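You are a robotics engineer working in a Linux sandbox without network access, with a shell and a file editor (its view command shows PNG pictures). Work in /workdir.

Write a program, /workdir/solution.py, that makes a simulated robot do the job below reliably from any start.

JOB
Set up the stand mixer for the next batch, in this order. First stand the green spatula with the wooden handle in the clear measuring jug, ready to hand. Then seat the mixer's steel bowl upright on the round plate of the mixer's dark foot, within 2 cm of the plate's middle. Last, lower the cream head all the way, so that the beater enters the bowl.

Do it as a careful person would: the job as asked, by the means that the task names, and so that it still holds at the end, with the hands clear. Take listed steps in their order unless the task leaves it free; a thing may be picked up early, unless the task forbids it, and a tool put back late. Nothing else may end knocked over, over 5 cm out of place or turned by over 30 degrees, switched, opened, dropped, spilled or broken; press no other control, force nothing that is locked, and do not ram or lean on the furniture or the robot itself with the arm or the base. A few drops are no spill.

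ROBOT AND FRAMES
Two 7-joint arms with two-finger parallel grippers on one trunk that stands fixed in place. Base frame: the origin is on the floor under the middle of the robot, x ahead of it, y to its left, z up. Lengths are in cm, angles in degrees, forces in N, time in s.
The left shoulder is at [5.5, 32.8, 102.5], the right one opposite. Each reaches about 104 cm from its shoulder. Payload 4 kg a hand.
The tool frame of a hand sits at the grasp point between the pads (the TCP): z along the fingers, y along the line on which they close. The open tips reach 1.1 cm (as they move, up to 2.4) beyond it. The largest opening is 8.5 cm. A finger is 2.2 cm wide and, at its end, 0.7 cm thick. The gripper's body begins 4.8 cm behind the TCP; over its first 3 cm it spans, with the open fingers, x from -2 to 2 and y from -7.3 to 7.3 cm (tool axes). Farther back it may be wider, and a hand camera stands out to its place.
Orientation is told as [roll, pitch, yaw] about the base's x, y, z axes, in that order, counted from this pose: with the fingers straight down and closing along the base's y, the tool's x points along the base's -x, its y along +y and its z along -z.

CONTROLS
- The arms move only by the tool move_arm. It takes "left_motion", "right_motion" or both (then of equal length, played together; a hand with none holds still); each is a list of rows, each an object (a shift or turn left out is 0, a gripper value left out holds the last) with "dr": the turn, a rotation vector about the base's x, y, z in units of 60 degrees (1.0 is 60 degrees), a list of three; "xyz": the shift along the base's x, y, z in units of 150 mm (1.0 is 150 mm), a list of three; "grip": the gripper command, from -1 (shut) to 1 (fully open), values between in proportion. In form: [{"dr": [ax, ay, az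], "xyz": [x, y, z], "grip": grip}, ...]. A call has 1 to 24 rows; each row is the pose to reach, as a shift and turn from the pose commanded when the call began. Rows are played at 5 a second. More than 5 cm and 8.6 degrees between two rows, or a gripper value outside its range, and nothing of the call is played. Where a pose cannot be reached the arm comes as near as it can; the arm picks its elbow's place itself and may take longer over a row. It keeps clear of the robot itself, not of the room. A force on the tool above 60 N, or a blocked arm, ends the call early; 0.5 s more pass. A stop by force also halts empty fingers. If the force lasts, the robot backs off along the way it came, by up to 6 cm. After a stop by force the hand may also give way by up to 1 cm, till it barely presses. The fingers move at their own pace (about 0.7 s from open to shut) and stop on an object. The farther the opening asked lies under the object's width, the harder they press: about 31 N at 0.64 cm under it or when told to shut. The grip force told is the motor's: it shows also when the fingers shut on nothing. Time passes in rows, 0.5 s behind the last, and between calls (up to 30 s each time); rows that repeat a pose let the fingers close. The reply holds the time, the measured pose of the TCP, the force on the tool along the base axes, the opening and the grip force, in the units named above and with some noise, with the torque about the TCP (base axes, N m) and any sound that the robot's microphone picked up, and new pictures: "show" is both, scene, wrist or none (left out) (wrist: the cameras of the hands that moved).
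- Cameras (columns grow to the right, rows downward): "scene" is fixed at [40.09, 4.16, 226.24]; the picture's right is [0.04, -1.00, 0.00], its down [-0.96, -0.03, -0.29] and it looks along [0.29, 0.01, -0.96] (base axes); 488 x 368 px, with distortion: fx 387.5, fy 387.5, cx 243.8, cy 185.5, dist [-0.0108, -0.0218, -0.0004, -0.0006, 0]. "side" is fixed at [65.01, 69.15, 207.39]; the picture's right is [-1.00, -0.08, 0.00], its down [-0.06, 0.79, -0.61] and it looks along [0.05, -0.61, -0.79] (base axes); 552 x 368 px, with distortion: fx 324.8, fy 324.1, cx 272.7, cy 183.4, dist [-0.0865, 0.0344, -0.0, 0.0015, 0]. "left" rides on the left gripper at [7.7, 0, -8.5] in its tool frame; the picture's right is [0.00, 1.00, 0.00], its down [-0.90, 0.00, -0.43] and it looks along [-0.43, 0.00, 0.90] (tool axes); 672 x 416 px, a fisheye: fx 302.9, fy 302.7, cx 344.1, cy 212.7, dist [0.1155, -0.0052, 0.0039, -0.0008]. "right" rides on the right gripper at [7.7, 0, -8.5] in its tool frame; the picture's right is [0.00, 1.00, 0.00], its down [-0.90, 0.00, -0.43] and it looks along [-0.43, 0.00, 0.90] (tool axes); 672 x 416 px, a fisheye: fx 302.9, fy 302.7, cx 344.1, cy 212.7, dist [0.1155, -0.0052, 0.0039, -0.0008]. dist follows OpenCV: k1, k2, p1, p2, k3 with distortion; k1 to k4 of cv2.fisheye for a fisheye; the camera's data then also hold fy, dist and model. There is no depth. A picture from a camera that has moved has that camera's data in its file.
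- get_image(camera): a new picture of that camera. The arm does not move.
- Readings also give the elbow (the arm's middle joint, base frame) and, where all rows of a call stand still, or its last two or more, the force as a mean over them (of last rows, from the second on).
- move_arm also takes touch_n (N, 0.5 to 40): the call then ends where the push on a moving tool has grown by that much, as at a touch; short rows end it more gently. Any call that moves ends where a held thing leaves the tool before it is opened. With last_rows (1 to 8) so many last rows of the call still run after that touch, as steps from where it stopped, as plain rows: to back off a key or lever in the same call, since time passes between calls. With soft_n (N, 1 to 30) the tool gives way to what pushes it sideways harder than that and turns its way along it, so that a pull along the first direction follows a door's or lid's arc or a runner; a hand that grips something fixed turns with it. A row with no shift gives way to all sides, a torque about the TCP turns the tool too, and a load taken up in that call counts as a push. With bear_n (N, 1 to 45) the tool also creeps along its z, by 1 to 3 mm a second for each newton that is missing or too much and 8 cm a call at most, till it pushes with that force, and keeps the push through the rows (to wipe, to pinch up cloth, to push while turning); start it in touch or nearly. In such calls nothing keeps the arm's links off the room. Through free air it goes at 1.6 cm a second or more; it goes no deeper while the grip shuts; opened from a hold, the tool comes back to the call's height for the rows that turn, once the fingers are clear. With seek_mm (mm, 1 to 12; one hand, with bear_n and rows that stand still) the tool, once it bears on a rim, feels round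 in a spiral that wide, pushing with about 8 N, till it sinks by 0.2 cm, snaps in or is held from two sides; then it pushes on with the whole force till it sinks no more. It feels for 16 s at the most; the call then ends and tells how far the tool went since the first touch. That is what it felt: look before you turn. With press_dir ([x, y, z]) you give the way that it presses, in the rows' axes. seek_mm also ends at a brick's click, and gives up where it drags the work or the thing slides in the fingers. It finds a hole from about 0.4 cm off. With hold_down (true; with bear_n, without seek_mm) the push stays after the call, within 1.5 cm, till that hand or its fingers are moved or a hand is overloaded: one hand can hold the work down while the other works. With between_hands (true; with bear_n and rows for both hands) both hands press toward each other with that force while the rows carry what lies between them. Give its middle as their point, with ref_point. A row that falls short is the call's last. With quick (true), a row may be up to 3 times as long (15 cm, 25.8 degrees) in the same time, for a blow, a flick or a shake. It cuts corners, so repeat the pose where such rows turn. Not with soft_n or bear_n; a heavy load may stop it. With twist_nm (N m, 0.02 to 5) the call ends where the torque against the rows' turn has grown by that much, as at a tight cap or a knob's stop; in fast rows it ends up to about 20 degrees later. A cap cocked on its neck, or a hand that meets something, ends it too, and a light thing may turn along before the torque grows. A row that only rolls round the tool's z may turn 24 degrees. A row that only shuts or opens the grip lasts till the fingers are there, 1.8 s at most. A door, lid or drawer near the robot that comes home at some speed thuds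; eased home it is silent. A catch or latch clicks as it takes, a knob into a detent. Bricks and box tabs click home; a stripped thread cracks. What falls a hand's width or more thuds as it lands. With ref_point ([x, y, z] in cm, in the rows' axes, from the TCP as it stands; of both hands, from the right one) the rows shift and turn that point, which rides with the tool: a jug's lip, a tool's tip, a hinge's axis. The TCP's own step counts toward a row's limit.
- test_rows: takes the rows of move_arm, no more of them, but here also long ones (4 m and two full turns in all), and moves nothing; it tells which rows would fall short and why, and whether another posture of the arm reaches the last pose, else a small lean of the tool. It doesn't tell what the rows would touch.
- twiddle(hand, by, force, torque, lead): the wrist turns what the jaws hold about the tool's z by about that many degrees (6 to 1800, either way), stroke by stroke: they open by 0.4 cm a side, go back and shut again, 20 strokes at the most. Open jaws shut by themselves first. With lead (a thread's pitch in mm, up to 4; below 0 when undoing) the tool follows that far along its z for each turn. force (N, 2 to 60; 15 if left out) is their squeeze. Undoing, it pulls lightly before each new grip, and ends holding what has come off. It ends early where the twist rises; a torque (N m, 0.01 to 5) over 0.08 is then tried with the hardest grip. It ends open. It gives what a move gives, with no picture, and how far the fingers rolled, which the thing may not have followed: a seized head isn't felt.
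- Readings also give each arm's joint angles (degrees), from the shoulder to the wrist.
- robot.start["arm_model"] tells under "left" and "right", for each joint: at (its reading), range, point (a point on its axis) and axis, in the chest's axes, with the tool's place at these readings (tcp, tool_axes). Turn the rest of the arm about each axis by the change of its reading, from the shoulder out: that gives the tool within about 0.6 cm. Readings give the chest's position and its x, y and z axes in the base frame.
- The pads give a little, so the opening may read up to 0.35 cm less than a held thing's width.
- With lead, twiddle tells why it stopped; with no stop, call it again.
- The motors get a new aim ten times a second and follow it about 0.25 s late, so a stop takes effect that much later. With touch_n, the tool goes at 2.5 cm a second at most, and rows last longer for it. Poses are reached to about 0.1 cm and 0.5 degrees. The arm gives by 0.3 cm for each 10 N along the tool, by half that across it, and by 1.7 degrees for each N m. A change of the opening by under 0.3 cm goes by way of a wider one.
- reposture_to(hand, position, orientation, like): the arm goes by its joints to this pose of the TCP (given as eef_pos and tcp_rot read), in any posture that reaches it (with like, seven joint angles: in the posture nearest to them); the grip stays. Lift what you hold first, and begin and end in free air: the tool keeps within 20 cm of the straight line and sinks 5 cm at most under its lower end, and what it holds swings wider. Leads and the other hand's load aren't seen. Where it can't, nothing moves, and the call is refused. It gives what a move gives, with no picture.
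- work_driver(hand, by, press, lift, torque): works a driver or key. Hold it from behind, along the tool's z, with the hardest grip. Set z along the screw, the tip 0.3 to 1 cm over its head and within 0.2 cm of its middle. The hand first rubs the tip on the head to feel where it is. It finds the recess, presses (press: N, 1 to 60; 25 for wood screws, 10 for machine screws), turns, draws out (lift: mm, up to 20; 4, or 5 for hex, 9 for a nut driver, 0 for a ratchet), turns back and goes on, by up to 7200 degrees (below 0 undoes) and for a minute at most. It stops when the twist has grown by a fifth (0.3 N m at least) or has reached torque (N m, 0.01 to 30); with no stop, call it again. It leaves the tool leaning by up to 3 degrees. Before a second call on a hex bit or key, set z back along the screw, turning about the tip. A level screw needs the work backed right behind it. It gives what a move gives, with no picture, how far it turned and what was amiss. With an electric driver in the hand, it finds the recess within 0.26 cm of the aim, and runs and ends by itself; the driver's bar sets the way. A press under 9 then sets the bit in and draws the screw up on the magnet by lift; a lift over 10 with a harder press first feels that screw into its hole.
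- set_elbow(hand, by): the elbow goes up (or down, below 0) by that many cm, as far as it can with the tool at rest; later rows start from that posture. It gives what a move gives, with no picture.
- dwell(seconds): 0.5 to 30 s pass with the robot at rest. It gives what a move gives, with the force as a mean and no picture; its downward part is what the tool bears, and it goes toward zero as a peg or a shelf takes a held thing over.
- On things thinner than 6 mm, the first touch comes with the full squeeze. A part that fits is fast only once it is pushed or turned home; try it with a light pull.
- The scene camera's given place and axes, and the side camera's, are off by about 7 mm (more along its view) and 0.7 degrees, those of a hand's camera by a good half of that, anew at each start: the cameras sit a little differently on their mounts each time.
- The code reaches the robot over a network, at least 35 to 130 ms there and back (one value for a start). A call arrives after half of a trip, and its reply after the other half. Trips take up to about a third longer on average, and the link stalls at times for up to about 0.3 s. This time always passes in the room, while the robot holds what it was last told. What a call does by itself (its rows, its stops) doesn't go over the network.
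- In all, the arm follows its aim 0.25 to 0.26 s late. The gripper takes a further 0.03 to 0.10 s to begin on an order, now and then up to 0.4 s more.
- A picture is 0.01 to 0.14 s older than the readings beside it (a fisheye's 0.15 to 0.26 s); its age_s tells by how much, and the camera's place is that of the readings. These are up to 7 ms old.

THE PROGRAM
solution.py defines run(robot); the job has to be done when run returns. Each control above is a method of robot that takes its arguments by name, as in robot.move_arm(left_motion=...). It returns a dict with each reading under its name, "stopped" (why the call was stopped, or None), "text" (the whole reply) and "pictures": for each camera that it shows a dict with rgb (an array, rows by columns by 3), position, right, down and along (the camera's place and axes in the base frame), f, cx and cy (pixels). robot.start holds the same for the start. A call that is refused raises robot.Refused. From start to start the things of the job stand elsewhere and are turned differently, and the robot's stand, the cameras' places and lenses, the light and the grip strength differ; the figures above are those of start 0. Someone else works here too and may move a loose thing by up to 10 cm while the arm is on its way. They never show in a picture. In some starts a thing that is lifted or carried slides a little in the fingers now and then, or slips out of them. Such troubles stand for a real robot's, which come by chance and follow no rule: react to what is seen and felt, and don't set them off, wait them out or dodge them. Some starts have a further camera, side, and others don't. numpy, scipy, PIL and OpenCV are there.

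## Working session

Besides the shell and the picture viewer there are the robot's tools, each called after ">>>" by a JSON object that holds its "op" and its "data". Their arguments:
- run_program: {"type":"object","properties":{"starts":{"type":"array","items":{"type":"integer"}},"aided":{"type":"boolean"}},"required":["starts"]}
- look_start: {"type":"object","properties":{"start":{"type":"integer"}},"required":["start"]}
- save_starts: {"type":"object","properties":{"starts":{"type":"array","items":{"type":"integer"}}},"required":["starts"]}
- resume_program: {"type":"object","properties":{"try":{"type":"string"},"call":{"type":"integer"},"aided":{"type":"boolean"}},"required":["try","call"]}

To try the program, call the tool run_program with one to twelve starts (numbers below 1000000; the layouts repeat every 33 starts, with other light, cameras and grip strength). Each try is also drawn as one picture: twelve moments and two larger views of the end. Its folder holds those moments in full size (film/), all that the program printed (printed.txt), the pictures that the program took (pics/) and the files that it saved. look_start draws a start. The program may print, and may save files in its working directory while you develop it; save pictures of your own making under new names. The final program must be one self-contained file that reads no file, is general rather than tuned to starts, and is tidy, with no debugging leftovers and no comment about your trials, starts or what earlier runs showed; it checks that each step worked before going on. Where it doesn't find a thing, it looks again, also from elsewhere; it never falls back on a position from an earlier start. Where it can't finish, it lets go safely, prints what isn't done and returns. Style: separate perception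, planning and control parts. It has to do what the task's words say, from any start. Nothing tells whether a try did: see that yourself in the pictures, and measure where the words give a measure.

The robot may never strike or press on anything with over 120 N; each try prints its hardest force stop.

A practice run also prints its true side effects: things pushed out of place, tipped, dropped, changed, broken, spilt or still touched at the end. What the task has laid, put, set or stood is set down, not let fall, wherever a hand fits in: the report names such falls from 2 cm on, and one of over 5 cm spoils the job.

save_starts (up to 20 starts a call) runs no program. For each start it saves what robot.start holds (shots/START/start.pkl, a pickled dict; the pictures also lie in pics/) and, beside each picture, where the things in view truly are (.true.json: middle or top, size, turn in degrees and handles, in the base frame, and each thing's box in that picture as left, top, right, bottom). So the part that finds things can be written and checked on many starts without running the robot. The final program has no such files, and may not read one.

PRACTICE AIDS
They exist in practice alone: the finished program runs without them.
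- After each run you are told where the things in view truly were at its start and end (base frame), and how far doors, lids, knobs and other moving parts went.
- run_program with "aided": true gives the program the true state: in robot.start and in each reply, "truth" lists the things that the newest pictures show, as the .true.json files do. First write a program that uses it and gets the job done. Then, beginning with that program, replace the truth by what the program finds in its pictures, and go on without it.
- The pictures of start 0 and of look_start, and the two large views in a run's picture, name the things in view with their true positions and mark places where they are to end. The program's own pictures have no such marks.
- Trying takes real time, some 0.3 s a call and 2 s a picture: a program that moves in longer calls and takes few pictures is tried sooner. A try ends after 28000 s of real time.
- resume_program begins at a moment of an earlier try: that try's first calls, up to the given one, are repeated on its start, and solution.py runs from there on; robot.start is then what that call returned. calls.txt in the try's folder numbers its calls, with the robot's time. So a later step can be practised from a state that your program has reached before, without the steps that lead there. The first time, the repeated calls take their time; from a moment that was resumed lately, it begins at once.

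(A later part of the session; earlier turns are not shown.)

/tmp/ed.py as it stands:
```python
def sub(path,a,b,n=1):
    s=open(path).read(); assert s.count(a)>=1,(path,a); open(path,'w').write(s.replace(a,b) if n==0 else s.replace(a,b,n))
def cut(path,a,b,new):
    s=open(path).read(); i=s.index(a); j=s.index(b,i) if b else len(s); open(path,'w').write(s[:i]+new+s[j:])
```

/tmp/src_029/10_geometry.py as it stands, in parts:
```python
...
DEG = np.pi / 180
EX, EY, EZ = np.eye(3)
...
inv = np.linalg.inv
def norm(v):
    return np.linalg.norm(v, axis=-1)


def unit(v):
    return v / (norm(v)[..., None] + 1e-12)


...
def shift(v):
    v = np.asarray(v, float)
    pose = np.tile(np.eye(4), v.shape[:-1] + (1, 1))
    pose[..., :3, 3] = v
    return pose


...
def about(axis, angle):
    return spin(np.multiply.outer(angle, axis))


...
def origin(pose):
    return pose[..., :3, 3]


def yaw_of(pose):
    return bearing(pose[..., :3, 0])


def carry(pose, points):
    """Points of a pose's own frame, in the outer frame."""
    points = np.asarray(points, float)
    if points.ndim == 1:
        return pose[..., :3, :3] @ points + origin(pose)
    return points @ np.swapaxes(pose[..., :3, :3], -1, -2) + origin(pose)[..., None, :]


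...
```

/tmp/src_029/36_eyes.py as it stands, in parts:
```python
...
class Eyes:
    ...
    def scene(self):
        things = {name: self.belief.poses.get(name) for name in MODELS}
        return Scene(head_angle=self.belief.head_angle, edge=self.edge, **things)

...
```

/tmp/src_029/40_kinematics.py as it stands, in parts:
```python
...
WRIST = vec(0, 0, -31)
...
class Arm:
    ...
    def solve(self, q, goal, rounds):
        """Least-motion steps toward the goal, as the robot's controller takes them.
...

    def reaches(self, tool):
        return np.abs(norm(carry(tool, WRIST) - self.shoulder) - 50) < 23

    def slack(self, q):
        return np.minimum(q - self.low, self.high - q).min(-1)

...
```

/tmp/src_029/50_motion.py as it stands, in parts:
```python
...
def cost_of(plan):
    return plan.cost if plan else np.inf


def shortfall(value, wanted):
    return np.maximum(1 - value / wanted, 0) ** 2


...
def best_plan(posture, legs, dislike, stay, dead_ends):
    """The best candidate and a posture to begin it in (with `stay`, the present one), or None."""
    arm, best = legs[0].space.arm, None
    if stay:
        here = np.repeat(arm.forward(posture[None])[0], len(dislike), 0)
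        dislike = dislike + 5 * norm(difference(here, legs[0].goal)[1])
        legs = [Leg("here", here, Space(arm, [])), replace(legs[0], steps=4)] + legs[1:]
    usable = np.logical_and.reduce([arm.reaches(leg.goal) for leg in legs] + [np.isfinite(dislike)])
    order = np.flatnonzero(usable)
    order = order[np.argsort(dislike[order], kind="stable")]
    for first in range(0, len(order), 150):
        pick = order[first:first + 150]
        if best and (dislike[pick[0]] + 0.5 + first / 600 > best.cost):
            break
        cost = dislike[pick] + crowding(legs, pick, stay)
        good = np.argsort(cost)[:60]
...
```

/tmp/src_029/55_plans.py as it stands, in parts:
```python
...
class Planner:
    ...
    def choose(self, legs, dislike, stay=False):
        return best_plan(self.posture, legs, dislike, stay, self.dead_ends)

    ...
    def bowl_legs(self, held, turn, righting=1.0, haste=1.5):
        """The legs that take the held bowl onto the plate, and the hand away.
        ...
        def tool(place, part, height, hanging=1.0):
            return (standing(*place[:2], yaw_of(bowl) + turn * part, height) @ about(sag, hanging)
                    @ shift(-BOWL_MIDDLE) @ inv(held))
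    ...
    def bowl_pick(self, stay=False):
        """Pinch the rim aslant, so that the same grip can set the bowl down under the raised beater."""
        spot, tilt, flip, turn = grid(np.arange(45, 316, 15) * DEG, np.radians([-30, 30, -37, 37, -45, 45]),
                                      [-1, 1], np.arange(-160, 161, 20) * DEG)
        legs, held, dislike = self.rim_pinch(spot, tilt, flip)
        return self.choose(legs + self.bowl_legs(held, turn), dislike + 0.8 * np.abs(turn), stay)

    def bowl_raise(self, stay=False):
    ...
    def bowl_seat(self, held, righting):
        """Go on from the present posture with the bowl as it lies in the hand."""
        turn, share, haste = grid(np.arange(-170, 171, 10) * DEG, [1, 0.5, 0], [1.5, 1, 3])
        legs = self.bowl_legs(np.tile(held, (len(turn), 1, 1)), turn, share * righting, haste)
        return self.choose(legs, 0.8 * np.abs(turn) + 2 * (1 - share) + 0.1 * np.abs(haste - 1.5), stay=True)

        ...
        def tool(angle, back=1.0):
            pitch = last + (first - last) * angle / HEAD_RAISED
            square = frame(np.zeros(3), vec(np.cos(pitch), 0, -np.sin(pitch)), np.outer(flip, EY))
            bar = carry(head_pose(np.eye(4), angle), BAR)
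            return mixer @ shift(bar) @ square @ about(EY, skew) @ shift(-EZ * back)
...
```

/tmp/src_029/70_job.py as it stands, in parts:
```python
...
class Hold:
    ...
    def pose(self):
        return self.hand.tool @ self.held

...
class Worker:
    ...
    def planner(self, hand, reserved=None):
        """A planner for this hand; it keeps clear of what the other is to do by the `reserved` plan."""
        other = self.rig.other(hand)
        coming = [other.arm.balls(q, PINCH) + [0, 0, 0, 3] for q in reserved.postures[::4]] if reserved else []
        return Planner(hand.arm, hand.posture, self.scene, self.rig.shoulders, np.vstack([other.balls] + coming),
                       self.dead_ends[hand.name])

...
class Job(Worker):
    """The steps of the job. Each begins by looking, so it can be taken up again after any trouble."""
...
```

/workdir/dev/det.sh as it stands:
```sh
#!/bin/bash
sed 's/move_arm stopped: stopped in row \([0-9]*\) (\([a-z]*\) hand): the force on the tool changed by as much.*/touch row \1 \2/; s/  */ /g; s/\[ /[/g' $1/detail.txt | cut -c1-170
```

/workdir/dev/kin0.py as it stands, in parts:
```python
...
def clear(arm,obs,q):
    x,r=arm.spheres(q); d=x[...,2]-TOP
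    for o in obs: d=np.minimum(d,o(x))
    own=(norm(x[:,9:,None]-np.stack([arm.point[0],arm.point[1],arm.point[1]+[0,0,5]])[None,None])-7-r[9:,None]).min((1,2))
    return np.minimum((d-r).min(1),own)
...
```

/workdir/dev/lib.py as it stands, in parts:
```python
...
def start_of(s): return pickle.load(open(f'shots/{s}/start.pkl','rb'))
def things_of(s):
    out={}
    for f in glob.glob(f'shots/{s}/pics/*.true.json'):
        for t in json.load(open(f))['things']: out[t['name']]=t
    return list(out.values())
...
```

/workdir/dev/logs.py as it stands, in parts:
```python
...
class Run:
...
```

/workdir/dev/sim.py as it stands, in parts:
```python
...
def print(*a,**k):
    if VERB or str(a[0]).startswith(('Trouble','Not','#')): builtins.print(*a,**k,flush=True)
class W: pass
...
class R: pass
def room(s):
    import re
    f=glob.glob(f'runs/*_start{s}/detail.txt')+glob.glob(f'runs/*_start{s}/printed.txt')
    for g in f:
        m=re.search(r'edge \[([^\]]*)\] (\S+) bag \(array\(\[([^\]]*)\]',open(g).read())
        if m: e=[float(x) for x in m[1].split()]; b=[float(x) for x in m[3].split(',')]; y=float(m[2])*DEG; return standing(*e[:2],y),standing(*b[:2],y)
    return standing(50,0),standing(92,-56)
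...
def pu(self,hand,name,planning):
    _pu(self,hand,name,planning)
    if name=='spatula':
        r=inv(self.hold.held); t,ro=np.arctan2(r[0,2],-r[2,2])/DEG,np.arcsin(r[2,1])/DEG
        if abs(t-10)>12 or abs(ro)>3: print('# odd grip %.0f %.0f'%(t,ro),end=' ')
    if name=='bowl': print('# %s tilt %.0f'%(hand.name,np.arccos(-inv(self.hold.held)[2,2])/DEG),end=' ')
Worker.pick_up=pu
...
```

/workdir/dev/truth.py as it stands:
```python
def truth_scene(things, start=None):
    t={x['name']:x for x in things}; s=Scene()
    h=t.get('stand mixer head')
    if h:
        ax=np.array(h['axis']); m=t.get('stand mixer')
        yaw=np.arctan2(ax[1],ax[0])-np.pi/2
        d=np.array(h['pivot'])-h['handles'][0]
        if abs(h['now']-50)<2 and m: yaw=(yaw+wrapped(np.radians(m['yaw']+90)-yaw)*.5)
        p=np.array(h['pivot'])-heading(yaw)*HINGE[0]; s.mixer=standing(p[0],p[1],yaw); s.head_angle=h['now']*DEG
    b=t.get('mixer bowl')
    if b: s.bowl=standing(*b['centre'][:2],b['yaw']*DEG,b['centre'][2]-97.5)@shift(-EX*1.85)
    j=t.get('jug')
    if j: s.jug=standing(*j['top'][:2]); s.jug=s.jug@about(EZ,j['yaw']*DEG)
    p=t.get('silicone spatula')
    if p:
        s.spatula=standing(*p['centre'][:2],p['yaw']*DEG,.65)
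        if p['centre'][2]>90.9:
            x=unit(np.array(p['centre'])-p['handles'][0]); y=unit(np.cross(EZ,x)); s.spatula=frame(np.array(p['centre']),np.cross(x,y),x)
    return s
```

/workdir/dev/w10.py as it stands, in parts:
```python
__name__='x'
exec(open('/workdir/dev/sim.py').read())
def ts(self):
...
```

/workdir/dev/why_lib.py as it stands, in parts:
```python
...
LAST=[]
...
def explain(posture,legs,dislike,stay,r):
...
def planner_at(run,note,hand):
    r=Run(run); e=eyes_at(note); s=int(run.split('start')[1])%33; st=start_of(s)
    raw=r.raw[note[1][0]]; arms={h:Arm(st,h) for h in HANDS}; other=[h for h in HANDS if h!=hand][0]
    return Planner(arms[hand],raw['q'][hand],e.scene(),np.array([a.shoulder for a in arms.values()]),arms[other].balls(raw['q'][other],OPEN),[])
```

```bash
cd /workdir; for r in runs/031_*; do cp $r/log.pkl data/$(basename $r).pkl; done; for s in 113 146; do echo "#### $s"; dev/det.sh runs/031_start$s | sed -n '/== stand_sp/,/== seat_bowl/p' | cut -c1-140 | grep -v 'jug\|bag'; done; echo; dev/det.sh runs/031_start144 | sed -n '/== seat_bowl/,/== lower_head/p' | cut -c1-140 | grep -v mixer;  grep -c '<<<<' runs/031_*/detail.txt
```

```text
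#### 113
== stand_spatula call 22 t=39 cpu=6
 find spatula v10+3 True s0.57 2.9s [57.68 -1.03 90.72] yaw 95 tilt 0 err [-0.12 -0.03 0.07] 0.4deg
 track spatula v13+2 True s0.62 1.0s [57.56 -1.07 90.72] yaw 95 tilt 0 err [-0.24 -0.07 0.07] 0.1deg
 track spatula v15+2 True s0.62 1.1s [57.62 -1.17 90.72] yaw 95 tilt 0 err [-0.18 -0.17 0.07] 0.0deg
Trouble: the fingertips don't come to rest on the spatula.
== stand_spatula call 38 t=66 cpu=15
 find spatula v17+3 True s0.55 2.3s [63.38 6.41 90.64] yaw 96 tilt 0 shifted [5.77 7.59 -0.07] err [-0.12 0.01 -0.01] 0.0deg
 track spatula v20+2 True s0.48 1.5s [63.33 6.31 90.65] yaw 96 tilt 0 err [-0.17 -0.09 0. ] 0.1deg
 track spatula v22+2 True s0.48 1.1s [63.33 6.35 90.65] yaw 96 tilt 0 err [-0.17 -0.05 -0. ] 0.1deg
 [55] touch row 4 left
Trouble: the spatula had to be slid out of a tight spot.
== stand_spatula call 57 t=99 cpu=24
 find spatula v24+3 True s0.60 2.5s [63.5 26.26 90.68] yaw 97 tilt 0 shifted [0.17 -1.08 0.04] err [-0. -0.04 0.03] 0.4deg
 track spatula v27+1 True s0.63 0.3s [63.36 26.23 90.7 ] yaw 96 tilt 0 err [-0.14 -0.07 0.05] 0.6deg
 track spatula v28+1 True s0.64 0.3s [63.27 26.27 90.71] yaw 96 tilt 0 err [-0.23 -0.03 0.06] 0.6deg
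 track spatula v29+1 True s0.62 0.1s [63.33 26.22 90.71] yaw 96 tilt 0 err [-0.17 -0.08 0.06] 0.6deg
 [75] move_arm stopped: stopped in row 2 (left hand): the held thing left the tool; the commanded pose is now the measured one
Trouble: the left arm stopped: stopped in row 2 (left hand): the held thing left the tool; the commanded pose is now the measured one.
== stand_spatula call 77 t=133 cpu=31
 find spatula v30+3 True s0.57 2.6s [62.96 25.82 90.67] yaw 99 tilt 0 err [-0.04 -0.08 0.02] 0.6deg
 track spatula v33+1 True s0.62 0.4s [62.99 25.79 90.69] yaw 98 tilt 0 err [-0.01 -0.11 0.04] 0.4deg
 track spatula v34+1 True s0.63 0.2s [62.96 25.8 90.69] yaw 98 tilt 0 err [-0.04 -0.1 0.04] 0.3deg
 track spatula v35+1 True s0.63 0.1s [62.99 25.76 90.69] yaw 98 tilt 0 err [-0.01 -0.14 0.04] 0.4deg
 in_hand spatula v36+1 s0.62 0.2s [63.05 25.85 96.29] yaw 98 tilt 0 err [0.05 -0.15 0.09] 0.2deg
 in_hand spatula v40+3 s0.57 0.4s [61.15 -28.74 122.34] yaw -84 tilt 84 err [0.05 0.16 0.24] 0.0deg
 in_hand spatula v43+3 s0.57 0.5s [61.28 -28.12 121.78] yaw -114 tilt 90 err [-0.02 0.08 0.18] 0.0deg
 [112] touch row 7 left
 find spatula v48+3 True s0.45 2.5s [61.55 -33.4 103. ] yaw 93 tilt 70 shifted [-0.16 -2.96 -0.34] err [-0.15 0.1 0.2 ] 0.0deg
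== seat_bowl call 125 t=207 cpu=45
#### 146
== stand_spatula call 21 t=36 cpu=6
 find spatula v10+3 True s0.56 3.7s [57.79 -0.84 90.7 ] yaw 95 tilt 0 err [-0.01 0.16 0.05] 0.4deg
 track spatula v13+2 True s0.37 0.9s [57.85 -1.11 90.73] yaw 95 tilt 0 err [0.05 -0.11 0.08] 0.0deg
 track spatula v15+2 True s0.37 1.1s [57.89 -1.13 90.73] yaw 95 tilt 0 err [0.09 -0.13 0.08] 0.1deg
Trouble: the fingertips don't come to rest on the spatula.
== stand_spatula call 38 t=65 cpu=16
 find spatula v17+3 True s0.58 2.2s [61.01 6.78 90.65] yaw 96 tilt 0 shifted [3.12 7.9 -0.08] err [0.21 -0.12 0. ] 0.3deg
 track spatula v20+1 True s0.63 0.3s [60.85 7.02 90.69] yaw 96 tilt 0 err [0.05 0.12 0.04] 0.5deg
 track spatula v21+1 True s0.63 0.4s [60.87 6.98 90.69] yaw 95 tilt 0 err [0.07 0.08 0.04] 0.5deg
 track spatula v22+1 True s0.62 0.2s [60.83 6.97 90.69] yaw 96 tilt 0 err [0.03 0.07 0.04] 0.5deg
 in_hand spatula v23+1 s0.60 0.2s [60.79 6.93 96.25] yaw 95 tilt 0 err [0.09 0.03 0.15] 0.5deg
 in_hand spatula v30+3 s0.42 0.4s [61.25 -28.66 121.95] yaw -24 tilt 89 err [0.15 -0.06 0.15] 0.0deg
 in_hand spatula v33+3 s0.43 0.5s [61.02 -28.73 121.89] yaw -6 tilt 90 err [0.22 -0.03 0.19] 0.0deg
 [84] touch row 7 right
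 find spatula v38+3 True s0.50 2.3s [65.57 -30.37 102.93] yaw 163 tilt 69 shifted [2.43 -0.68 -0.91] err [0.07 0.03 0.03] 0.0deg
== seat_bowl call 97 t=158 cpu=33

== seat_bowl call 91 t=154 cpu=32
 find bowl v37+3 True s0.47 0.8s [63.75 30.19 89.96] yaw -1 tilt 0 err [0.01 0.07 -0.04] 1.5deg
 track bowl v40+3 True s0.55 0.4s [63.87 30.15 89.93] yaw -1 tilt 0 err [0.14 0.05 -0.07] 1.1deg
 see_bowl_handle bowl v40+3 s0.00 0.2s [63.88 30.15 89.92] yaw -1 tilt 0 err [0.14 0.06 -0.08] 0.8deg
 track bowl v43+1 True s0.59 0.1s [63.52 30.22 89.92] yaw -1 tilt 0 err [-0.21 0.12 -0.09] 0.9deg
 track bowl v44+1 True s0.57 0.1s [63.43 30.31 89.92] yaw -1 tilt 0 err [-0.3 0.2 -0.09] 0.9deg
 track bowl v45+1 True s0.40 0.1s [63.4 30.21 89.92] yaw -2 tilt 0 err [-0.32 0.08 -0.09] 1.5deg
 in_hand bowl v46+3 s0.42 0.6s [60.55 29.91 90.79] yaw 2 tilt 10 shifted [-2.67 -0.1 -1.47] err [-0.08 -0.23 0.02] 6.6deg
 [127] touch row 3 left
Trouble: the bowl can't be brought to the plate with this grip.
== seat_bowl call 129 t=214 cpu=40
 find bowl v49+3 True s0.54 0.8s [64.51 30.11 89.86] yaw 3 tilt 1 shifted [2.05 0.31 1.02] err [-0.12 0.18 -0.14] 1.2deg
 track bowl v52+3 True s0.51 0.4s [64.52 29.98 89.91] yaw 4 tilt 1 err [-0.1 0.07 -0.1 ] 0.2deg
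 see_bowl_handle bowl v52+3 s0.00 0.2s [64.52 29.96 89.93] yaw 3 tilt 1 err [-0.1 0.04 -0.08] 0.8deg
 track bowl v55+1 True s0.57 0.2s [64.36 29.99 89.95] yaw 3 tilt 1 err [-0.27 0.04 -0.06] 1.1deg
 track bowl v56+1 True s0.58 0.1s [64.36 29.98 89.95] yaw 3 tilt 0 err [-0.27 0.03 -0.06] 0.9deg
 track bowl v57+1 True s0.42 0.1s [64.32 29.85 89.95] yaw 2 tilt 0 err [-0.31 -0.12 -0.06] 1.8deg
 in_hand bowl v58+3 s0.44 0.6s [61.34 29.48 90.72] yaw 8 tilt 11 shifted [-2.77 -0.29 -1.55] err [-0.2 -0.17 0. ] 4.5deg
 [160] touch row 3 left
Trouble: the bowl can't be brought to the plate with this grip.
== seat_bowl call 162 t=262 cpu=47
 find bowl v61+3 True s0.53 0.8s [65.51 29.77 89.87] yaw 11 tilt 1 shifted [2.24 0.54 1.15] err [-0.2 0.25 -0.15] 3.7deg
 track bowl v64+3 True s0.52 0.4s [65.54 29.7 89.88] yaw 11 tilt 1 err [-0.17 0.17 -0.14] 3.6deg
 see_bowl_handle bowl v64+3 s0.00 0.2s [65.54 29.69 89.89] yaw 10 tilt 1 err [-0.16 0.14 -0.13] 2.7deg
 track bowl v67+1 True s0.64 0.1s [65.65 29.68 89.86] yaw 10 tilt 1 err [-0.06 0.14 -0.16] 2.8deg
 track bowl v68+1 True s0.64 0.1s [65.68 29.68 89.86] yaw 10 tilt 1 err [-0.03 0.14 -0.16] 3.0deg
 track bowl v69+1 True s0.64 0.1s [65.66 29.7 89.86] yaw 10 tilt 1 err [-0.06 0.16 -0.16] 3.1deg
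 in_hand bowl v70+3 s0.60 0.5s [63.29 29.16 90.73] yaw 13 tilt 9 shifted [-2.32 -0.58 -1.42] err [0.04 0.1 -0.2 ] 3.4deg
 [190] touch row 2 left
Trouble: the bowl can't be brought to the plate with this grip.
== seat_bowl call 192 t=304 cpu=54
 find bowl v73+3 True s0.52 0.8s [64.92 28.84 89.87] yaw 13 tilt 0 err [-0.05 0.19 -0.14] 1.3deg
 track bowl v76+3 True s0.52 0.4s [64.93 28.78 89.89] yaw 13 tilt 0 err [-0.04 0.14 -0.12] 1.0deg
 see_bowl_handle bowl v76+3 s0.00 0.2s [64.93 28.78 89.9 ] yaw 15 tilt 0 err [-0.06 0.21 -0.11] 1.3deg
 track bowl v79+1 True s0.58 0.1s [64.75 28.58 89.91] yaw 15 tilt 0 err [-0.24 -0.02 -0.1 ] 1.0deg
 track bowl v80+1 True s0.58 0.1s [64.65 28.58 89.91] yaw 15 tilt 0 err [-0.33 -0.01 -0.1 ] 1.1deg
 track bowl v81+1 True s0.41 0.1s [64.81 28.51 89.9 ] yaw 16 tilt 0 err [-0.17 -0.07 -0.11] 1.6deg
 in_hand bowl v82+3 s0.44 0.5s [64.84 28.44 93.03] yaw 20 tilt 6 err [0.02 -0.14 1.39] 0.4deg <<<<<<
 in_hand bowl v85+3 s0.44 0.5s [60.37 15.81 96.35] yaw 2 tilt 3 shifted [-1.14 -0.44 -1.07] err [-0.08 0.02 0.12] 0.6deg
 in_hand bowl v88+3 s0.45 0.5s [61.73 6.02 97.22] yaw -9 tilt 4 err [0.05 -0.21 -0.13] 2.3deg
 in_hand bowl v91+3 s0.52 0.6s [62.37 -3.38 97.53] yaw -21 tilt 4 err [0.05 -0.24 -0.11] 4.8deg
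 in_hand bowl v94+3 s0.45 0.6s [68.91 -9.84 97.46] yaw -28 tilt 4 err [-0.1 -0.21 -0.09] 3.9deg
 in_hand bowl v97+3 s0.46 0.6s [77.52 -10. 97.5 ] yaw -27 tilt 5 err [-0.09 -0.11 -0.18] 3.4deg
 in_hand bowl v100+3 s0.45 0.5s [81.58 -8.03 95.66] yaw -26 tilt 1 err [-0.15 -0.04 -0.02] 2.2deg
 [246] touch row 1 left
 track bowl v103+1 True s0.59 0.1s [81.61 -8.02 93.94] yaw -25 tilt 0 err [-0.1 0.04 -0.17] 1.4deg
 find bowl v104+3 True s0.53 0.8s [81.49 -7.97 93.97] yaw -27 tilt 0 err [-0.22 0.04 -0.14] 2.9deg
== lower_head call 256 t=386 cpu=72
runs/031_start112/detail.txt:0
runs/031_start113/detail.txt:0
runs/031_start114/detail.txt:0
runs/031_start116/detail.txt:0
runs/031_start117/detail.txt:0
runs/031_start118/detail.txt:0
runs/031_start119/detail.txt:0
runs/031_start120/detail.txt:0
runs/031_start121/detail.txt:1
runs/031_start144/detail.txt:2
runs/031_start146/detail.txt:0
runs/031_start148/detail.txt:0
```

```bash
cd /workdir; cat dev/logger.py; sed -n 30,50p runs/031_start146/calls.txt | cut -c1-250
```

```text
# ---------------- dev: logging
import pickle, time
np.set_printoptions(precision=2,suppress=True,linewidth=160)
import builtins
_detail=open('detail.txt','w')
def print(*a,**k):
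    builtins.print(*a,**k,file=_detail,flush=True)
    t=' '.join(map(str,a))
    if not t.startswith((' ','==','edge')) or 'MOVED' in t or 'SOUND' in t or ('stopped' in t and 'as was asked' not in t) or t.startswith('== end'): builtins.print(t[:220])
class Log:
    def __init__(s): s.views=[]; s.notes=[]; s.truth={}
    def note(s,what,views,**kw): s.notes.append((what,[v.number for v in views],dict(s.truth),kw))
    def save(s): pickle.dump((s.views,s.notes),open('log.pkl','wb'))
LOG=Log()
_view=Rig.view
def view(self,camera,picture):
    v=_view(self,camera,picture); v.number=len(LOG.views)
    own=[h.opening for h in self.hands if h.name==camera]
    d={k:x for k,x in picture.items() if k!='rgb'}; d['png']=cv2.imencode('.png',np.asarray(picture['rgb']))[1].tobytes()
    LOG.views.append(dict(camera=camera,picture=d,balls=np.vstack([h.balls for h in self.hands if h.name!=camera]),own=own,truth=dict(LOG.truth),tools={h.name:h.tool for h in self.hands},q={h.name:h.posture for h in self.hands},clock=self.robot.clock))
    return v
Rig.view=view
class Spy:
    def __init__(s,robot): s.r=robot; s.start=robot.start; s.Refused=robot.Refused; s.n=0; s.take(robot.start); s.clock=0
    def take(s,r):
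        t=r.get('truth')
        if isinstance(t,dict): t=t.get('things',t)
        for x in t or []: LOG.truth[x['name']]=x
        s.clock=r.get('clock',getattr(s,'clock',0))
    def __getattr__(s,k):
        def f(**kw):
            s.n+=1
            try: r=getattr(s.r,k)(**kw)
            except s.Refused as e: print(f'   [{s.n}] refused {k}',str(e)[:150]); raise
            s.take(r)
            if r.get('stopped'): print(f'   [{s.n}] {k} stopped:',r['stopped'][:200])
            if 'icrophone' in r.get('text','') or 'sound' in r.get('text',''): print(f'   [{s.n}] SOUND',[l for l in r['text'].split('\n') if 'icrophone' in l or 'sound' in l])
            return r
        return f
def timed(name):
    f=getattr(Job,name)
    def g(self,*a,**k):
        print(f'== {name} call {self.rig.robot.n} t={self.rig.robot.clock:.0f} cpu={time.process_time():.0f}'); return f(self,*a,**k)
    g.__name__=name; setattr(Job,name,g)
for n in ('survey','stand_spatula','seat_bowl','lower_head'): timed(n)
_run=run
def run(robot):
    if hasattr(Eyes,'truth'): Eyes.truth=LOG.truth
    spy=Spy(robot)
    try: _run(spy)
    finally: LOG.save(); print(f'== end call {spy.n} t={spy.clock:.0f} cpu={time.process_time():.0f} pictures {len(LOG.views)}')
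30 54.8 s reposture_to
31 54.9 s get_image
32 55.0 s get_image
33 57.0 s move_arm
34 57.1 s get_image
35 57.2 s get_image
36 59.4 s move_arm
37 64.0 s move_arm
38 65.4 s move_arm
39 67.6 s reposture_to
40 69.9 s reposture_to
41 72.0 s reposture_to
42 72.0 s get_image
43 72.2 s get_image
44 72.3 s get_image
45 78.7 s move_arm
46 82.0 s reposture_to
47 84.3 s reposture_to
48 86.6 s reposture_to
49 88.5 s reposture_to
50 90.4 s reposture_to
```

```bash
cd /workdir; cat dev/why_lib.py; cat dev/lib.py | head -40; cat dev/w6.py | head -30
```

```text
import sys; __name__='x'
import builtins; exec(open('/workdir/dev/logs.py').read())
from collections import Counter
LAST=[]
_bp=best_plan
def best_plan(posture,legs,dislike,stay,dead):
    r=_bp(posture,legs,dislike,stay,dead); LAST.append((posture,legs,dislike,stay,r)); return r
def explain(posture,legs,dislike,stay,r):
    arm=legs[0].space.arm; n=len(dislike)
    ok=np.logical_and.reduce([arm.reaches(l.goal) for l in legs]); pick=np.flatnonzero(ok)
    if stay:
        here=np.repeat(arm.forward(posture[None])[0],n,0); legs=[Leg('here',here,Space(arm,[])),replace(legs[0],steps=4)]+legs[1:]
    builtins.print('   ',arm.hand,[l.name for l in legs][-3:],'stay' if stay else '', 'n',n,'reach',len(pick),'plan',r and round(r.cost,1),end=' ')
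    if not len(pick): builtins.print(); return
    pick=pick[:1500]; worst={}
    for si,(tool,space) in enumerate(stations(legs,pick)):
        for s in space.solids:
            g=replace(space,solids=[s]).hand_gaps(tool,pick)
            for k,part in enumerate(('pad','load','hand')): worst[s[0],part,si]=np.minimum(worst.get((s[0],part,si),99),g[:,k])
    keys=list(worst); M=np.array([worst[k] for k in keys]); best=np.argsort(-M.min(0))
    builtins.print('free',(M.min(0)>0).sum(),'best',[(pick[b].item(),round(M[:,b].min().item(),1),keys[M[:,b].argmin()]) for b in best[:3]])
    good=pick[M.min(0)>0][:60]
    if len(good) and not r:
        q=arm.seeds(legs[0].goal[good],10) if not stay else np.tile(posture,(len(good),1,1)); g=np.repeat(good,q.shape[1]); q,arr=arm.solve(q.reshape(-1,7),legs[0].goal[g],14); why=Counter(); alive=arr.copy(); why['noik']=int((~arr).sum())
        for i,(tool,space) in enumerate(stations(legs,g)):
            q,arr=arm.solve(q,tool,3); pts=arm.forward(q)[1]; why['ik',i]+=int((alive&~arr).sum()); alive&=arr
            for s in space.solids:
                bad=replace(space,solids=[s]).link_gap(pts)<=0; why[s[0]]+=int((alive&bad).sum()); alive&=~bad
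        builtins.print('        ',+why,'alive',alive.sum())

def planner_at(run,note,hand):
    r=Run(run); e=eyes_at(note); s=int(run.split('start')[1])%33; st=start_of(s)
    raw=r.raw[note[1][0]]; arms={h:Arm(st,h) for h in HANDS}; other=[h for h in HANDS if h!=hand][0]
    return Planner(arms[hand],raw['q'][hand],e.scene(),np.array([a.shoulder for a in arms.values()]),arms[other].balls(raw['q'][other],OPEN),[])
import glob,pickle,json,time,sys,os
os.chdir('/workdir')
for f in sorted(glob.glob('src/*.py'))+['dev/truth.py']:
    exec(compile(open(f).read(),f,'exec'))
def start_of(s): return pickle.load(open(f'shots/{s}/start.pkl','rb'))
def things_of(s):
    out={}
    for f in glob.glob(f'shots/{s}/pics/*.true.json'):
        for t in json.load(open(f))['things']: out[t['name']]=t
    return list(out.values())
np.set_printoptions(precision=2,suppress=True,linewidth=160)
exec(open('/workdir/dev/why_lib.py').read())
for run,vns in (('027_start85',(24,42,54,94)),('026_start82',(58,65,92)),('027_start80',(12,20))):
  r=Run(run)
  for vn in vns:
    note=[n for n in r.notes if n[0]=='track jug' and n[1][0]==vn][0]
    for hand in HANDS:
        P=planner_at(run,note,hand); e=eyes_at(note); e.find('bag',[r.view(j) for j in note[1]]); P.scene=e.scene()
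        t=time.time(); pick=P.spatula_outlook(); t1=time.time(); LAST.clear(); sl=P.spatula_slide(); sp=P.scene.spatula
        print(run,vn,hand,origin(sp),round(yaw_of(sp)/DEG),'pick %.1f'%cost_of(pick),'slide %.1f'%cost_of(sl),'%.1fs %.1fs'%(t1-t,time.time()-t1),end=' ')
        if sl:
            m=origin(sl.poses['slid'])-origin(sl.poses['pressed']); P.scene=replace(P.scene,spatula=shift(m)@sp)
            print(m,'spot',carry(inv(sp),carry(sl.poses['pressed'],EZ*2.4)),'z',sl.poses['pressed'][:3,2],'then %.1f'%cost_of(P.spatula_outlook()))
        else:
            print()
            if LAST and hand=='right': explain(*LAST[0])
```

View /workdir/runs/031_start144/film.png

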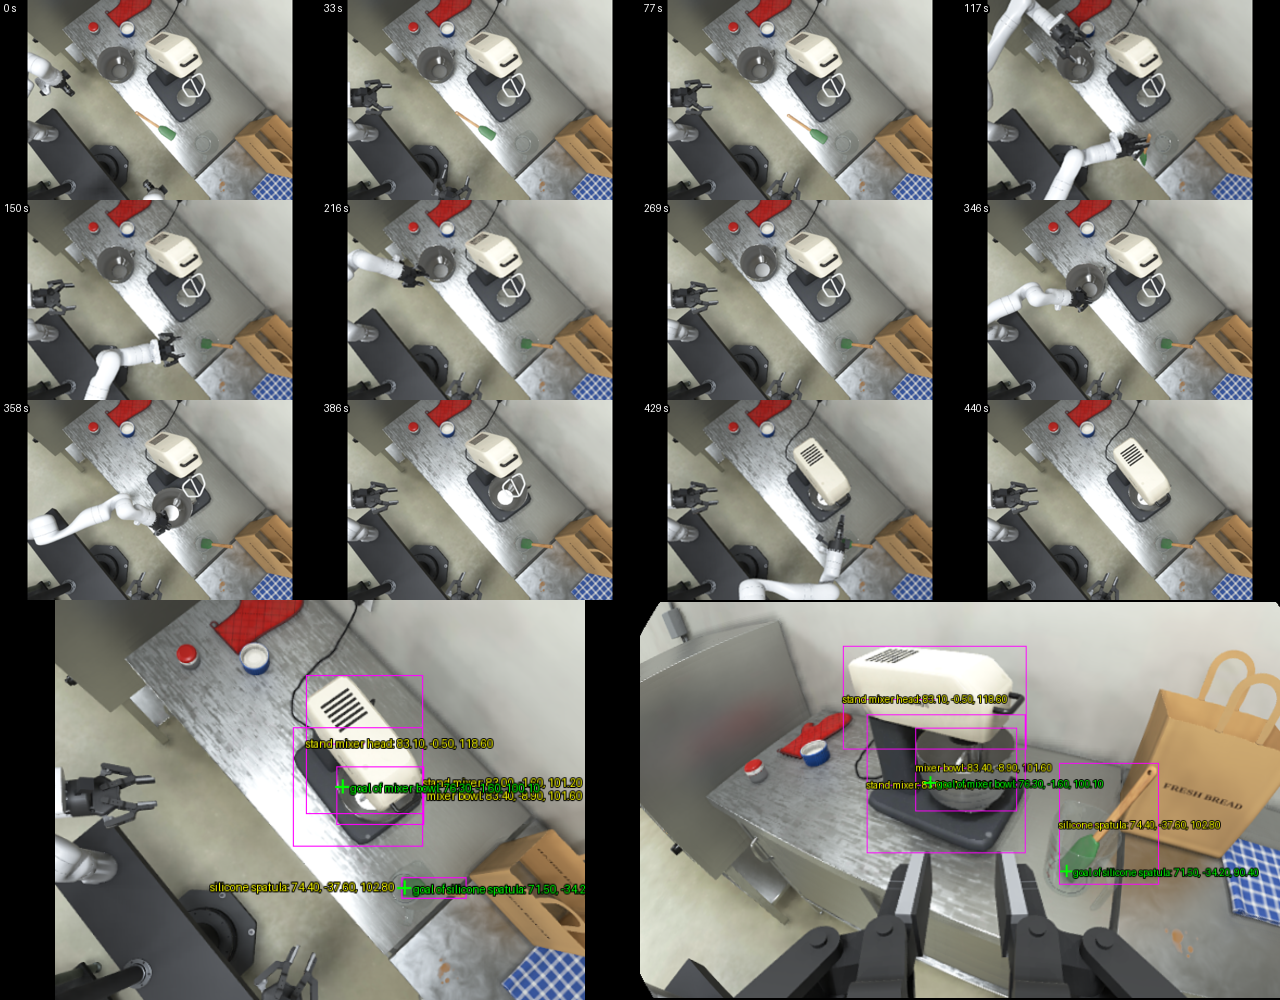

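```bash
cd /workdir; cat dev/logs.py; cat > dev/w11.py <<'E'
exec(open('/workdir/dev/why_lib.py').read())
run='031_start144'; r=Run(run)
for vn in (46,58,70,82):
    note=[n for n in r.notes if n[0]=='track mixer' and n[1][0]==vn][0]
    P=planner_at(run,note,'left'); tool=r.raw[vn]['tools']['left']
    held=inv(tool)@P.scene.bowl; LAST.clear()
    print(vn,'tool z',tool[:3,2],'y',tool[:3,1],'at',origin(tool),'q',np.degrees(P.posture).round(), 'bowl z',P.scene.bowl[:3,2])
    p=P.bowl_seat(held,1); explain(*LAST[-1])
E
OMP_NUM_THREADS=1 python3 dev/w11.py
```

```text
exec(open('/workdir/dev/lib.py').read()); exec(open('/workdir/dev/vis.py').read())
class Run:
    def __init__(s,name):
        s.name=name; s.raw,s.notes=pickle.load(open(f'data/{name}.pkl','rb')); s.cache={}
    def view(s,i):
        if i not in s.cache:
            r=s.raw[i]; p=dict(r['picture']); p['rgb']=cv2.imdecode(np.frombuffer(p['png'],np.uint8),1)
            if len(s.cache)>14: s.cache.pop(next(iter(s.cache)))
            s.cache[i]=View(r['camera'],p,r['balls'],*r['own']); s.cache[i].number=i
        return s.cache[i]
    def img(s,i): return cv2.imdecode(np.frombuffer(s.raw[i]['picture']['png'],np.uint8),1)[:,:,::-1].copy()
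def all_runs(pat='*'): return sorted(os.path.basename(f)[:-4] for f in glob.glob(f'data/{pat}.pkl'))
def eyes_at(note):
    kw=note[3]; e=Eyes(); e.belief=Belief(dict(kw['belief'][0]),kw['belief'][1],kw['belief'][2]); e.edge=kw['edge']; return e
def crop_at(view,belief,p,rad,size=330,names=None,text=''):
    im=draw(view,belief,names,1.,mask=False) if names else np.asarray(view.picture['rgb'])[:,:,::-1].copy(); eye=belief.eye(view); c=view.project(carry(inv(eye),p)); R=min(rad*view.picture['f']/norm(origin(eye)-p),260)
    k=size/2/R; M=np.array([[k,0,size/2-k*c[0]],[0,k,size/2-k*c[1]]]); im=cv2.warpAffine(im,M,(size,size),flags=cv2.INTER_CUBIC); cv2.putText(im,text,(2,12),0,.45,(0,0,255),1)
    return im,lambda q:view.project(carry(inv(eye),q))*k+M[:,2]
46 tool z [ 0.28 -0.53 -0.8 ] y [ 0.88  0.48 -0.02] at [ 54.61  25.75 105.15] q [-25.  18. -16.  97. -36.  59. -92.] bowl z [0.14 0.09 0.99]
    left ['over', 'seated', 'clear'] stay n 315 reach 0 plan None 
58 tool z [ 0.33 -0.51 -0.8 ] y [ 0.84  0.54 -0.01] at [ 55.91  24.99 105.17] q [ 20.  19.  42.  99. -54.  68. -82.] bowl z [0.14 0.12 0.98]
    left ['over', 'seated', 'clear'] stay n 315 reach 0 plan None 
70 tool z [ 0.37 -0.47 -0.8 ] y [-0.77 -0.64  0.02] at [ 58.08  23.66 104.97] q [ 10.  18.  24.  98. -48.  58.  85.] bowl z [0.1  0.12 0.99]
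    left ['over', 'seated', 'clear'] stay n 315 reach 0 plan None 
82 tool z [ 0.58 -0.16 -0.8 ] y [ 0.26  0.97 -0.01] at [ 61.99  19.22 105.14] q [  48.   18.   47.  102.  -34.   33. -149.] bowl z [-0.1  -0.04  0.99]
    left ['over', 'seated', 'clear'] stay n 315 reach 9 plan 4.7 free 9 best [(114, 1.2, ('column', 'load', 18)), (115, 1.2, ('column', 'load', 18)), (116, 1.2, ('column', 'load', 18))]
```

```bash
cd /workdir; cat > dev/w12.py <<'E'
__name__='x'
exec(open('/workdir/dev/sim.py').read())
Job.stand_spatula=lambda s:None
def tb(self):
    ps=[self.planner(h).bowl_pick() for h in self.rig.hands]; i=np.argmin([cost_of(p) for p in ps]); p=ps[i]; h=self.rig.hands[i]
    held=inv(p.poses['grasp'])@self.scene.bowl
    st=[norm(carry(p.poses[k],WRIST)-h.arm.shoulder) for k in ('grasp','seated')]
    g=p.poses['grasp']; ok=[]
    for sag in (5,10,14):
        ax=unit(np.cross(EZ,origin(self.scene.bowl)-origin(g))); o=origin(g)
        b=shift(EZ*2.5)@shift(o)@about(ax,sag*DEG)@shift(-o)@self.scene.bowl
        P=self.planner(h); P.posture=h.arm.solve(p.postures[3][None],(shift(EZ*2.5)@g)[None],6)[0][0]; P.scene=replace(P.scene,bowl=b)
        ok.append(round(cost_of(P.bowl_seat(inv(shift(EZ*2.5)@g)@b,1)),1))
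    print('#',np.round([cost_of(p) for p in ps],1),h.name,'stretch',np.round(st),'tilt %.0f'%(np.arccos(-g[2,2])/DEG),'sagged',np.array(ok)); raise SystemExit
Job.take_bowl=tb
for s in map(int,sys.argv[1:]):
    robot=R(); robot.start=start_of(s); W.sc=truth_scene(things_of(s)); W.sc.edge,W.sc.bag=room(s)
    W.rng=np.random.default_rng(s); W.hold=None; W.steps=W.hops=0; W.sag=None; W.slip=W.mover=None; W.hang=0
    print('# seed',s,origin(W.sc.bowl).round(),origin(W.sc.mixer).round(),round(yaw_of(W.sc.mixer)/DEG),end=' ')
    try: run(robot)
    except SystemExit: pass
E
cat > dev/w12.sh <<'E'
export OMP_NUM_THREADS=1; (timeout 500 python3 dev/w12.py $(seq 0 2 22) > /tmp/a.txt 2>&1 &  timeout 500 python3 dev/w12.py $(seq 1 2 22) > /tmp/b.txt 2>&1; wait); cat /tmp/a.txt /tmp/b.txt | cut -c1-260 | sed 's/np.float64//g'
E
bash dev/w12.sh
```

```text
# seed 0 [81. 34. 90.] [78.  5. 90.] 0 # [4.6 inf] left stretch [66. 66.] tilt 30 sagged [2.6 1.8 1.9]
# seed 2 [61. 28. 90.] [78.  0. 90.] 0 # [4.7 6.5] left stretch [50. 68.] tilt 30 sagged [2.6 1.8 1.8]
# seed 4 [71. 25. 90.] [72. -1. 90.] 0 # [4.4 9.7] left stretch [58. 64.] tilt 30 sagged [2.5 1.7 1.9]
# seed 6 [74. 25. 90.] [78.  0. 90.] 0 # [ 4.4 11.6] left stretch [61. 68.] tilt 30 sagged [2.6 1.7 1.8]
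# seed 8 [60. 37. 90.] [73.  5. 90.] 0 # [ 4.6 11.3] left stretch [46. 70.] tilt 30 sagged [2.7 3.7 4.9]
# seed 10 [ 61. -22.  90.] [ 61. -69.  90.] 37 # [inf 3.5] right stretch [56. 56.] tilt 30 sagged [0.8 1.2 1.9]
# seed 12 [64. 30. 90.] [82. -9. 90.] 85 # [5.7 7.6] left stretch [48. 72.] tilt 37 sagged [1.5 2.7 inf]
# seed 14 [86. 34. 90.] [78.  5. 90.] 0 # [5.6 inf] left stretch [65. 67.] tilt 37 sagged [1.7 1.5 1.7]
# seed 16 [73. 25. 90.] [73. -5. 90.] 0 # [ 4.4 11.4] left stretch [60. 65.] tilt 30 sagged [2.5 1.7 1.9]
# seed 18 [66. 27. 90.] [78.  0. 90.] 0 # [4.4 7.1] left stretch [54. 68.] tilt 30 sagged [2.6 1.8 1.8]
# seed 20 [57. 23. 90.] [86. 14. 90.] -83 # [3.8 inf] left stretch [44. 70.] tilt 30 sagged [1.1 1.3 2.1]
# seed 22 [68. 24. 90.] [69. -1. 90.] -1 # [4.2 7.3] left stretch [52. 70.] tilt 30 sagged [2.3 2.2 2.6]
# seed 1 [65. 27. 90.] [73.  0. 90.] 0 # [5.9 6.8] left stretch [49. 66.] tilt 30 sagged [3.9 3.7 4.2]
# seed 3 [79. 31. 90.] [75.  2. 90.] 5 # [4.1 inf] left stretch [62. 65.] tilt 30 sagged [2.4 2.  1.9]
# seed 5 [77. 27. 90.] [78.  0. 90.] 0 # [4.5 inf] left stretch [63. 68.] tilt 30 sagged [2.6 1.7 1.9]
# seed 7 [73. 34. 90.] [74. -6. 90.] 91 # [3.9 inf] left stretch [58. 67.] tilt 30 sagged [1.1 1.1 2.6]
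# seed 9 [61. 31. 90.] [78.  0. 90.] 0 # [4.7 7.4] left stretch [49. 68.] tilt 30 sagged [2.6 1.8 1.8]
# seed 11 [68. 29. 90.] [78.  0. 90.] 0 # [ 4.4 10.3] left stretch [55. 67.] tilt 30 sagged [2.5 1.8 1.8]
# seed 13 [70. 33. 90.] [78.  5. 90.] 0 # [4.4 inf] left stretch [55. 66.] tilt 30 sagged [2.5 1.7 1.8]
# seed 15 [66. 27. 90.] [73.  0. 90.] 0 # [4.3 7. ] left stretch [54. 64.] tilt 30 sagged [2.5 1.8 1.8]
# seed 17 [74. 29. 90.] [78. -7. 90.] 4 # [4.4 inf] left stretch [57. 70.] tilt 30 sagged [2.2 2.  2. ]
# seed 19 [69. 26. 90.] [78.  0. 90.] 0 # [ 4.4 10.2] left stretch [56. 68.] tilt 30 sagged [2.5 1.8 1.8]
# seed 21 [64. 41. 90.] [78.  0. 90.] 0 # [4.7 inf] left stretch [50. 68.] tilt 30 sagged [2.5 1.9 1.9]
```

```bash
cd /workdir; python3 - <<'E'
exec(open('/tmp/ed.py').read())
p='src/55_plans.py'
sub(p,'''        return self.choose(legs + self.bowl_legs(held, turn), dislike + 0.8 * np.abs(turn), stay)
''','''        onward = self.bowl_legs(held, turn)
        spare = self.arm.spare_reach(onward[-2].goal)       # a bowl that sags in the fingers uses some up
        return self.choose(legs + onward, dislike + 0.8 * np.abs(turn) + 8 * shortfall(spare, 5), stay)
''')
p='src/40_kinematics.py'
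cut(p,'    def reaches(self, tool):','    def slack(','''    def spare_reach(self, tool):
        """How much farther from the shoulder, or nearer to it, the wrist could go than it has to for this pose."""
        return 23 - np.abs(norm(carry(tool, WRIST) - self.shoulder) - 50)

''')
sub('src/50_motion.py','arm.reaches(leg.goal) for','arm.spare_reach(leg.goal) > 0 for')
sub('dev/why_lib.py','arm.reaches(l.goal) for','arm.spare_reach(l.goal)>0 for')
E
grep -n reaches src/*.py; bash dev/w12.sh
```

```text
src/20_shapes.py:24:JUG_HANDLE = 10.4           # how far from its axis the handle reaches
src/32_view.py:247:    def fitted(self, name, views, reaches=(1.6, 1.0, 0.6, 0.3, 0.2)):
src/32_view.py:250:        for reach in reaches:
# seed 0 [81. 34. 90.] [78.  5. 90.] 0 # [4.6 inf] left stretch [66. 66.] tilt 30 sagged [2.6 1.8 1.9]
# seed 2 [61. 28. 90.] [78.  0. 90.] 0 # [4.7 6.5] left stretch [50. 68.] tilt 30 sagged [2.6 1.8 1.8]
# seed 4 [71. 25. 90.] [72. -1. 90.] 0 # [4.4 9.7] left stretch [58. 64.] tilt 30 sagged [2.5 1.7 1.9]
# seed 6 [74. 25. 90.] [78.  0. 90.] 0 # [ 4.4 11.6] left stretch [61. 68.] tilt 30 sagged [2.6 1.7 1.8]
# seed 8 [60. 37. 90.] [73.  5. 90.] 0 # [ 4.8 11.3] left stretch [47. 62.] tilt 30 sagged [2.5 1.8 1.8]
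# seed 10 [ 61. -22.  90.] [ 61. -69.  90.] 37 # [inf 3.5] right stretch [56. 56.] tilt 30 sagged [0.8 1.2 1.9]
# seed 12 [64. 30. 90.] [82. -9. 90.] 85 # [7.9 7.6] right stretch [69. 67.] tilt 37 sagged [4.1 inf inf]
# seed 14 [86. 34. 90.] [78.  5. 90.] 0 # [5.6 inf] left stretch [65. 67.] tilt 37 sagged [1.7 1.5 1.7]
# seed 16 [73. 25. 90.] [73. -5. 90.] 0 # [ 4.4 11.4] left stretch [60. 65.] tilt 30 sagged [2.5 1.7 1.9]
# seed 18 [66. 27. 90.] [78.  0. 90.] 0 # [4.4 7.1] left stretch [54. 68.] tilt 30 sagged [2.6 1.8 1.8]
# seed 20 [57. 23. 90.] [86. 14. 90.] -83 # [4.9 inf] left stretch [42. 68.] tilt 37 sagged [0.9 0.9 1.4]
# seed 22 [68. 24. 90.] [69. -1. 90.] -1 # [4.2 7.3] left stretch [56. 61.] tilt 30 sagged [2.5 1.8 1.9]
# seed 1 [65. 27. 90.] [73.  0. 90.] 0 # [5.9 6.8] left stretch [49. 66.] tilt 30 sagged [3.9 3.7 4.2]
# seed 3 [79. 31. 90.] [75.  2. 90.] 5 # [4.1 inf] left stretch [62. 65.] tilt 30 sagged [2.4 2.  1.9]
# seed 5 [77. 27. 90.] [78.  0. 90.] 0 # [4.5 inf] left stretch [63. 68.] tilt 30 sagged [2.6 1.7 1.9]
# seed 7 [73. 34. 90.] [74. -6. 90.] 91 # [3.9 inf] left stretch [58. 67.] tilt 30 sagged [1.1 1.1 2.6]
# seed 9 [61. 31. 90.] [78.  0. 90.] 0 # [4.7 7.4] left stretch [49. 68.] tilt 30 sagged [2.6 1.8 1.8]
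# seed 11 [68. 29. 90.] [78.  0. 90.] 0 # [ 4.4 10.3] left stretch [55. 67.] tilt 30 sagged [2.5 1.8 1.8]
# seed 13 [70. 33. 90.] [78.  5. 90.] 0 # [4.4 inf] left stretch [55. 66.] tilt 30 sagged [2.5 1.7 1.8]
# seed 15 [66. 27. 90.] [73.  0. 90.] 0 # [4.3 7. ] left stretch [54. 64.] tilt 30 sagged [2.5 1.8 1.8]
# seed 17 [74. 29. 90.] [78. -7. 90.] 4 # [5.1 inf] left stretch [53. 68.] tilt 37 sagged [1.4 1.4 1.5]
# seed 19 [69. 26. 90.] [78.  0. 90.] 0 # [ 4.4 10.2] left stretch [56. 68.] tilt 30 sagged [2.5 1.8 1.8]
# seed 21 [64. 41. 90.] [78.  0. 90.] 0 # [4.7 inf] left stretch [50. 68.] tilt 30 sagged [2.5 1.9 1.9]
```

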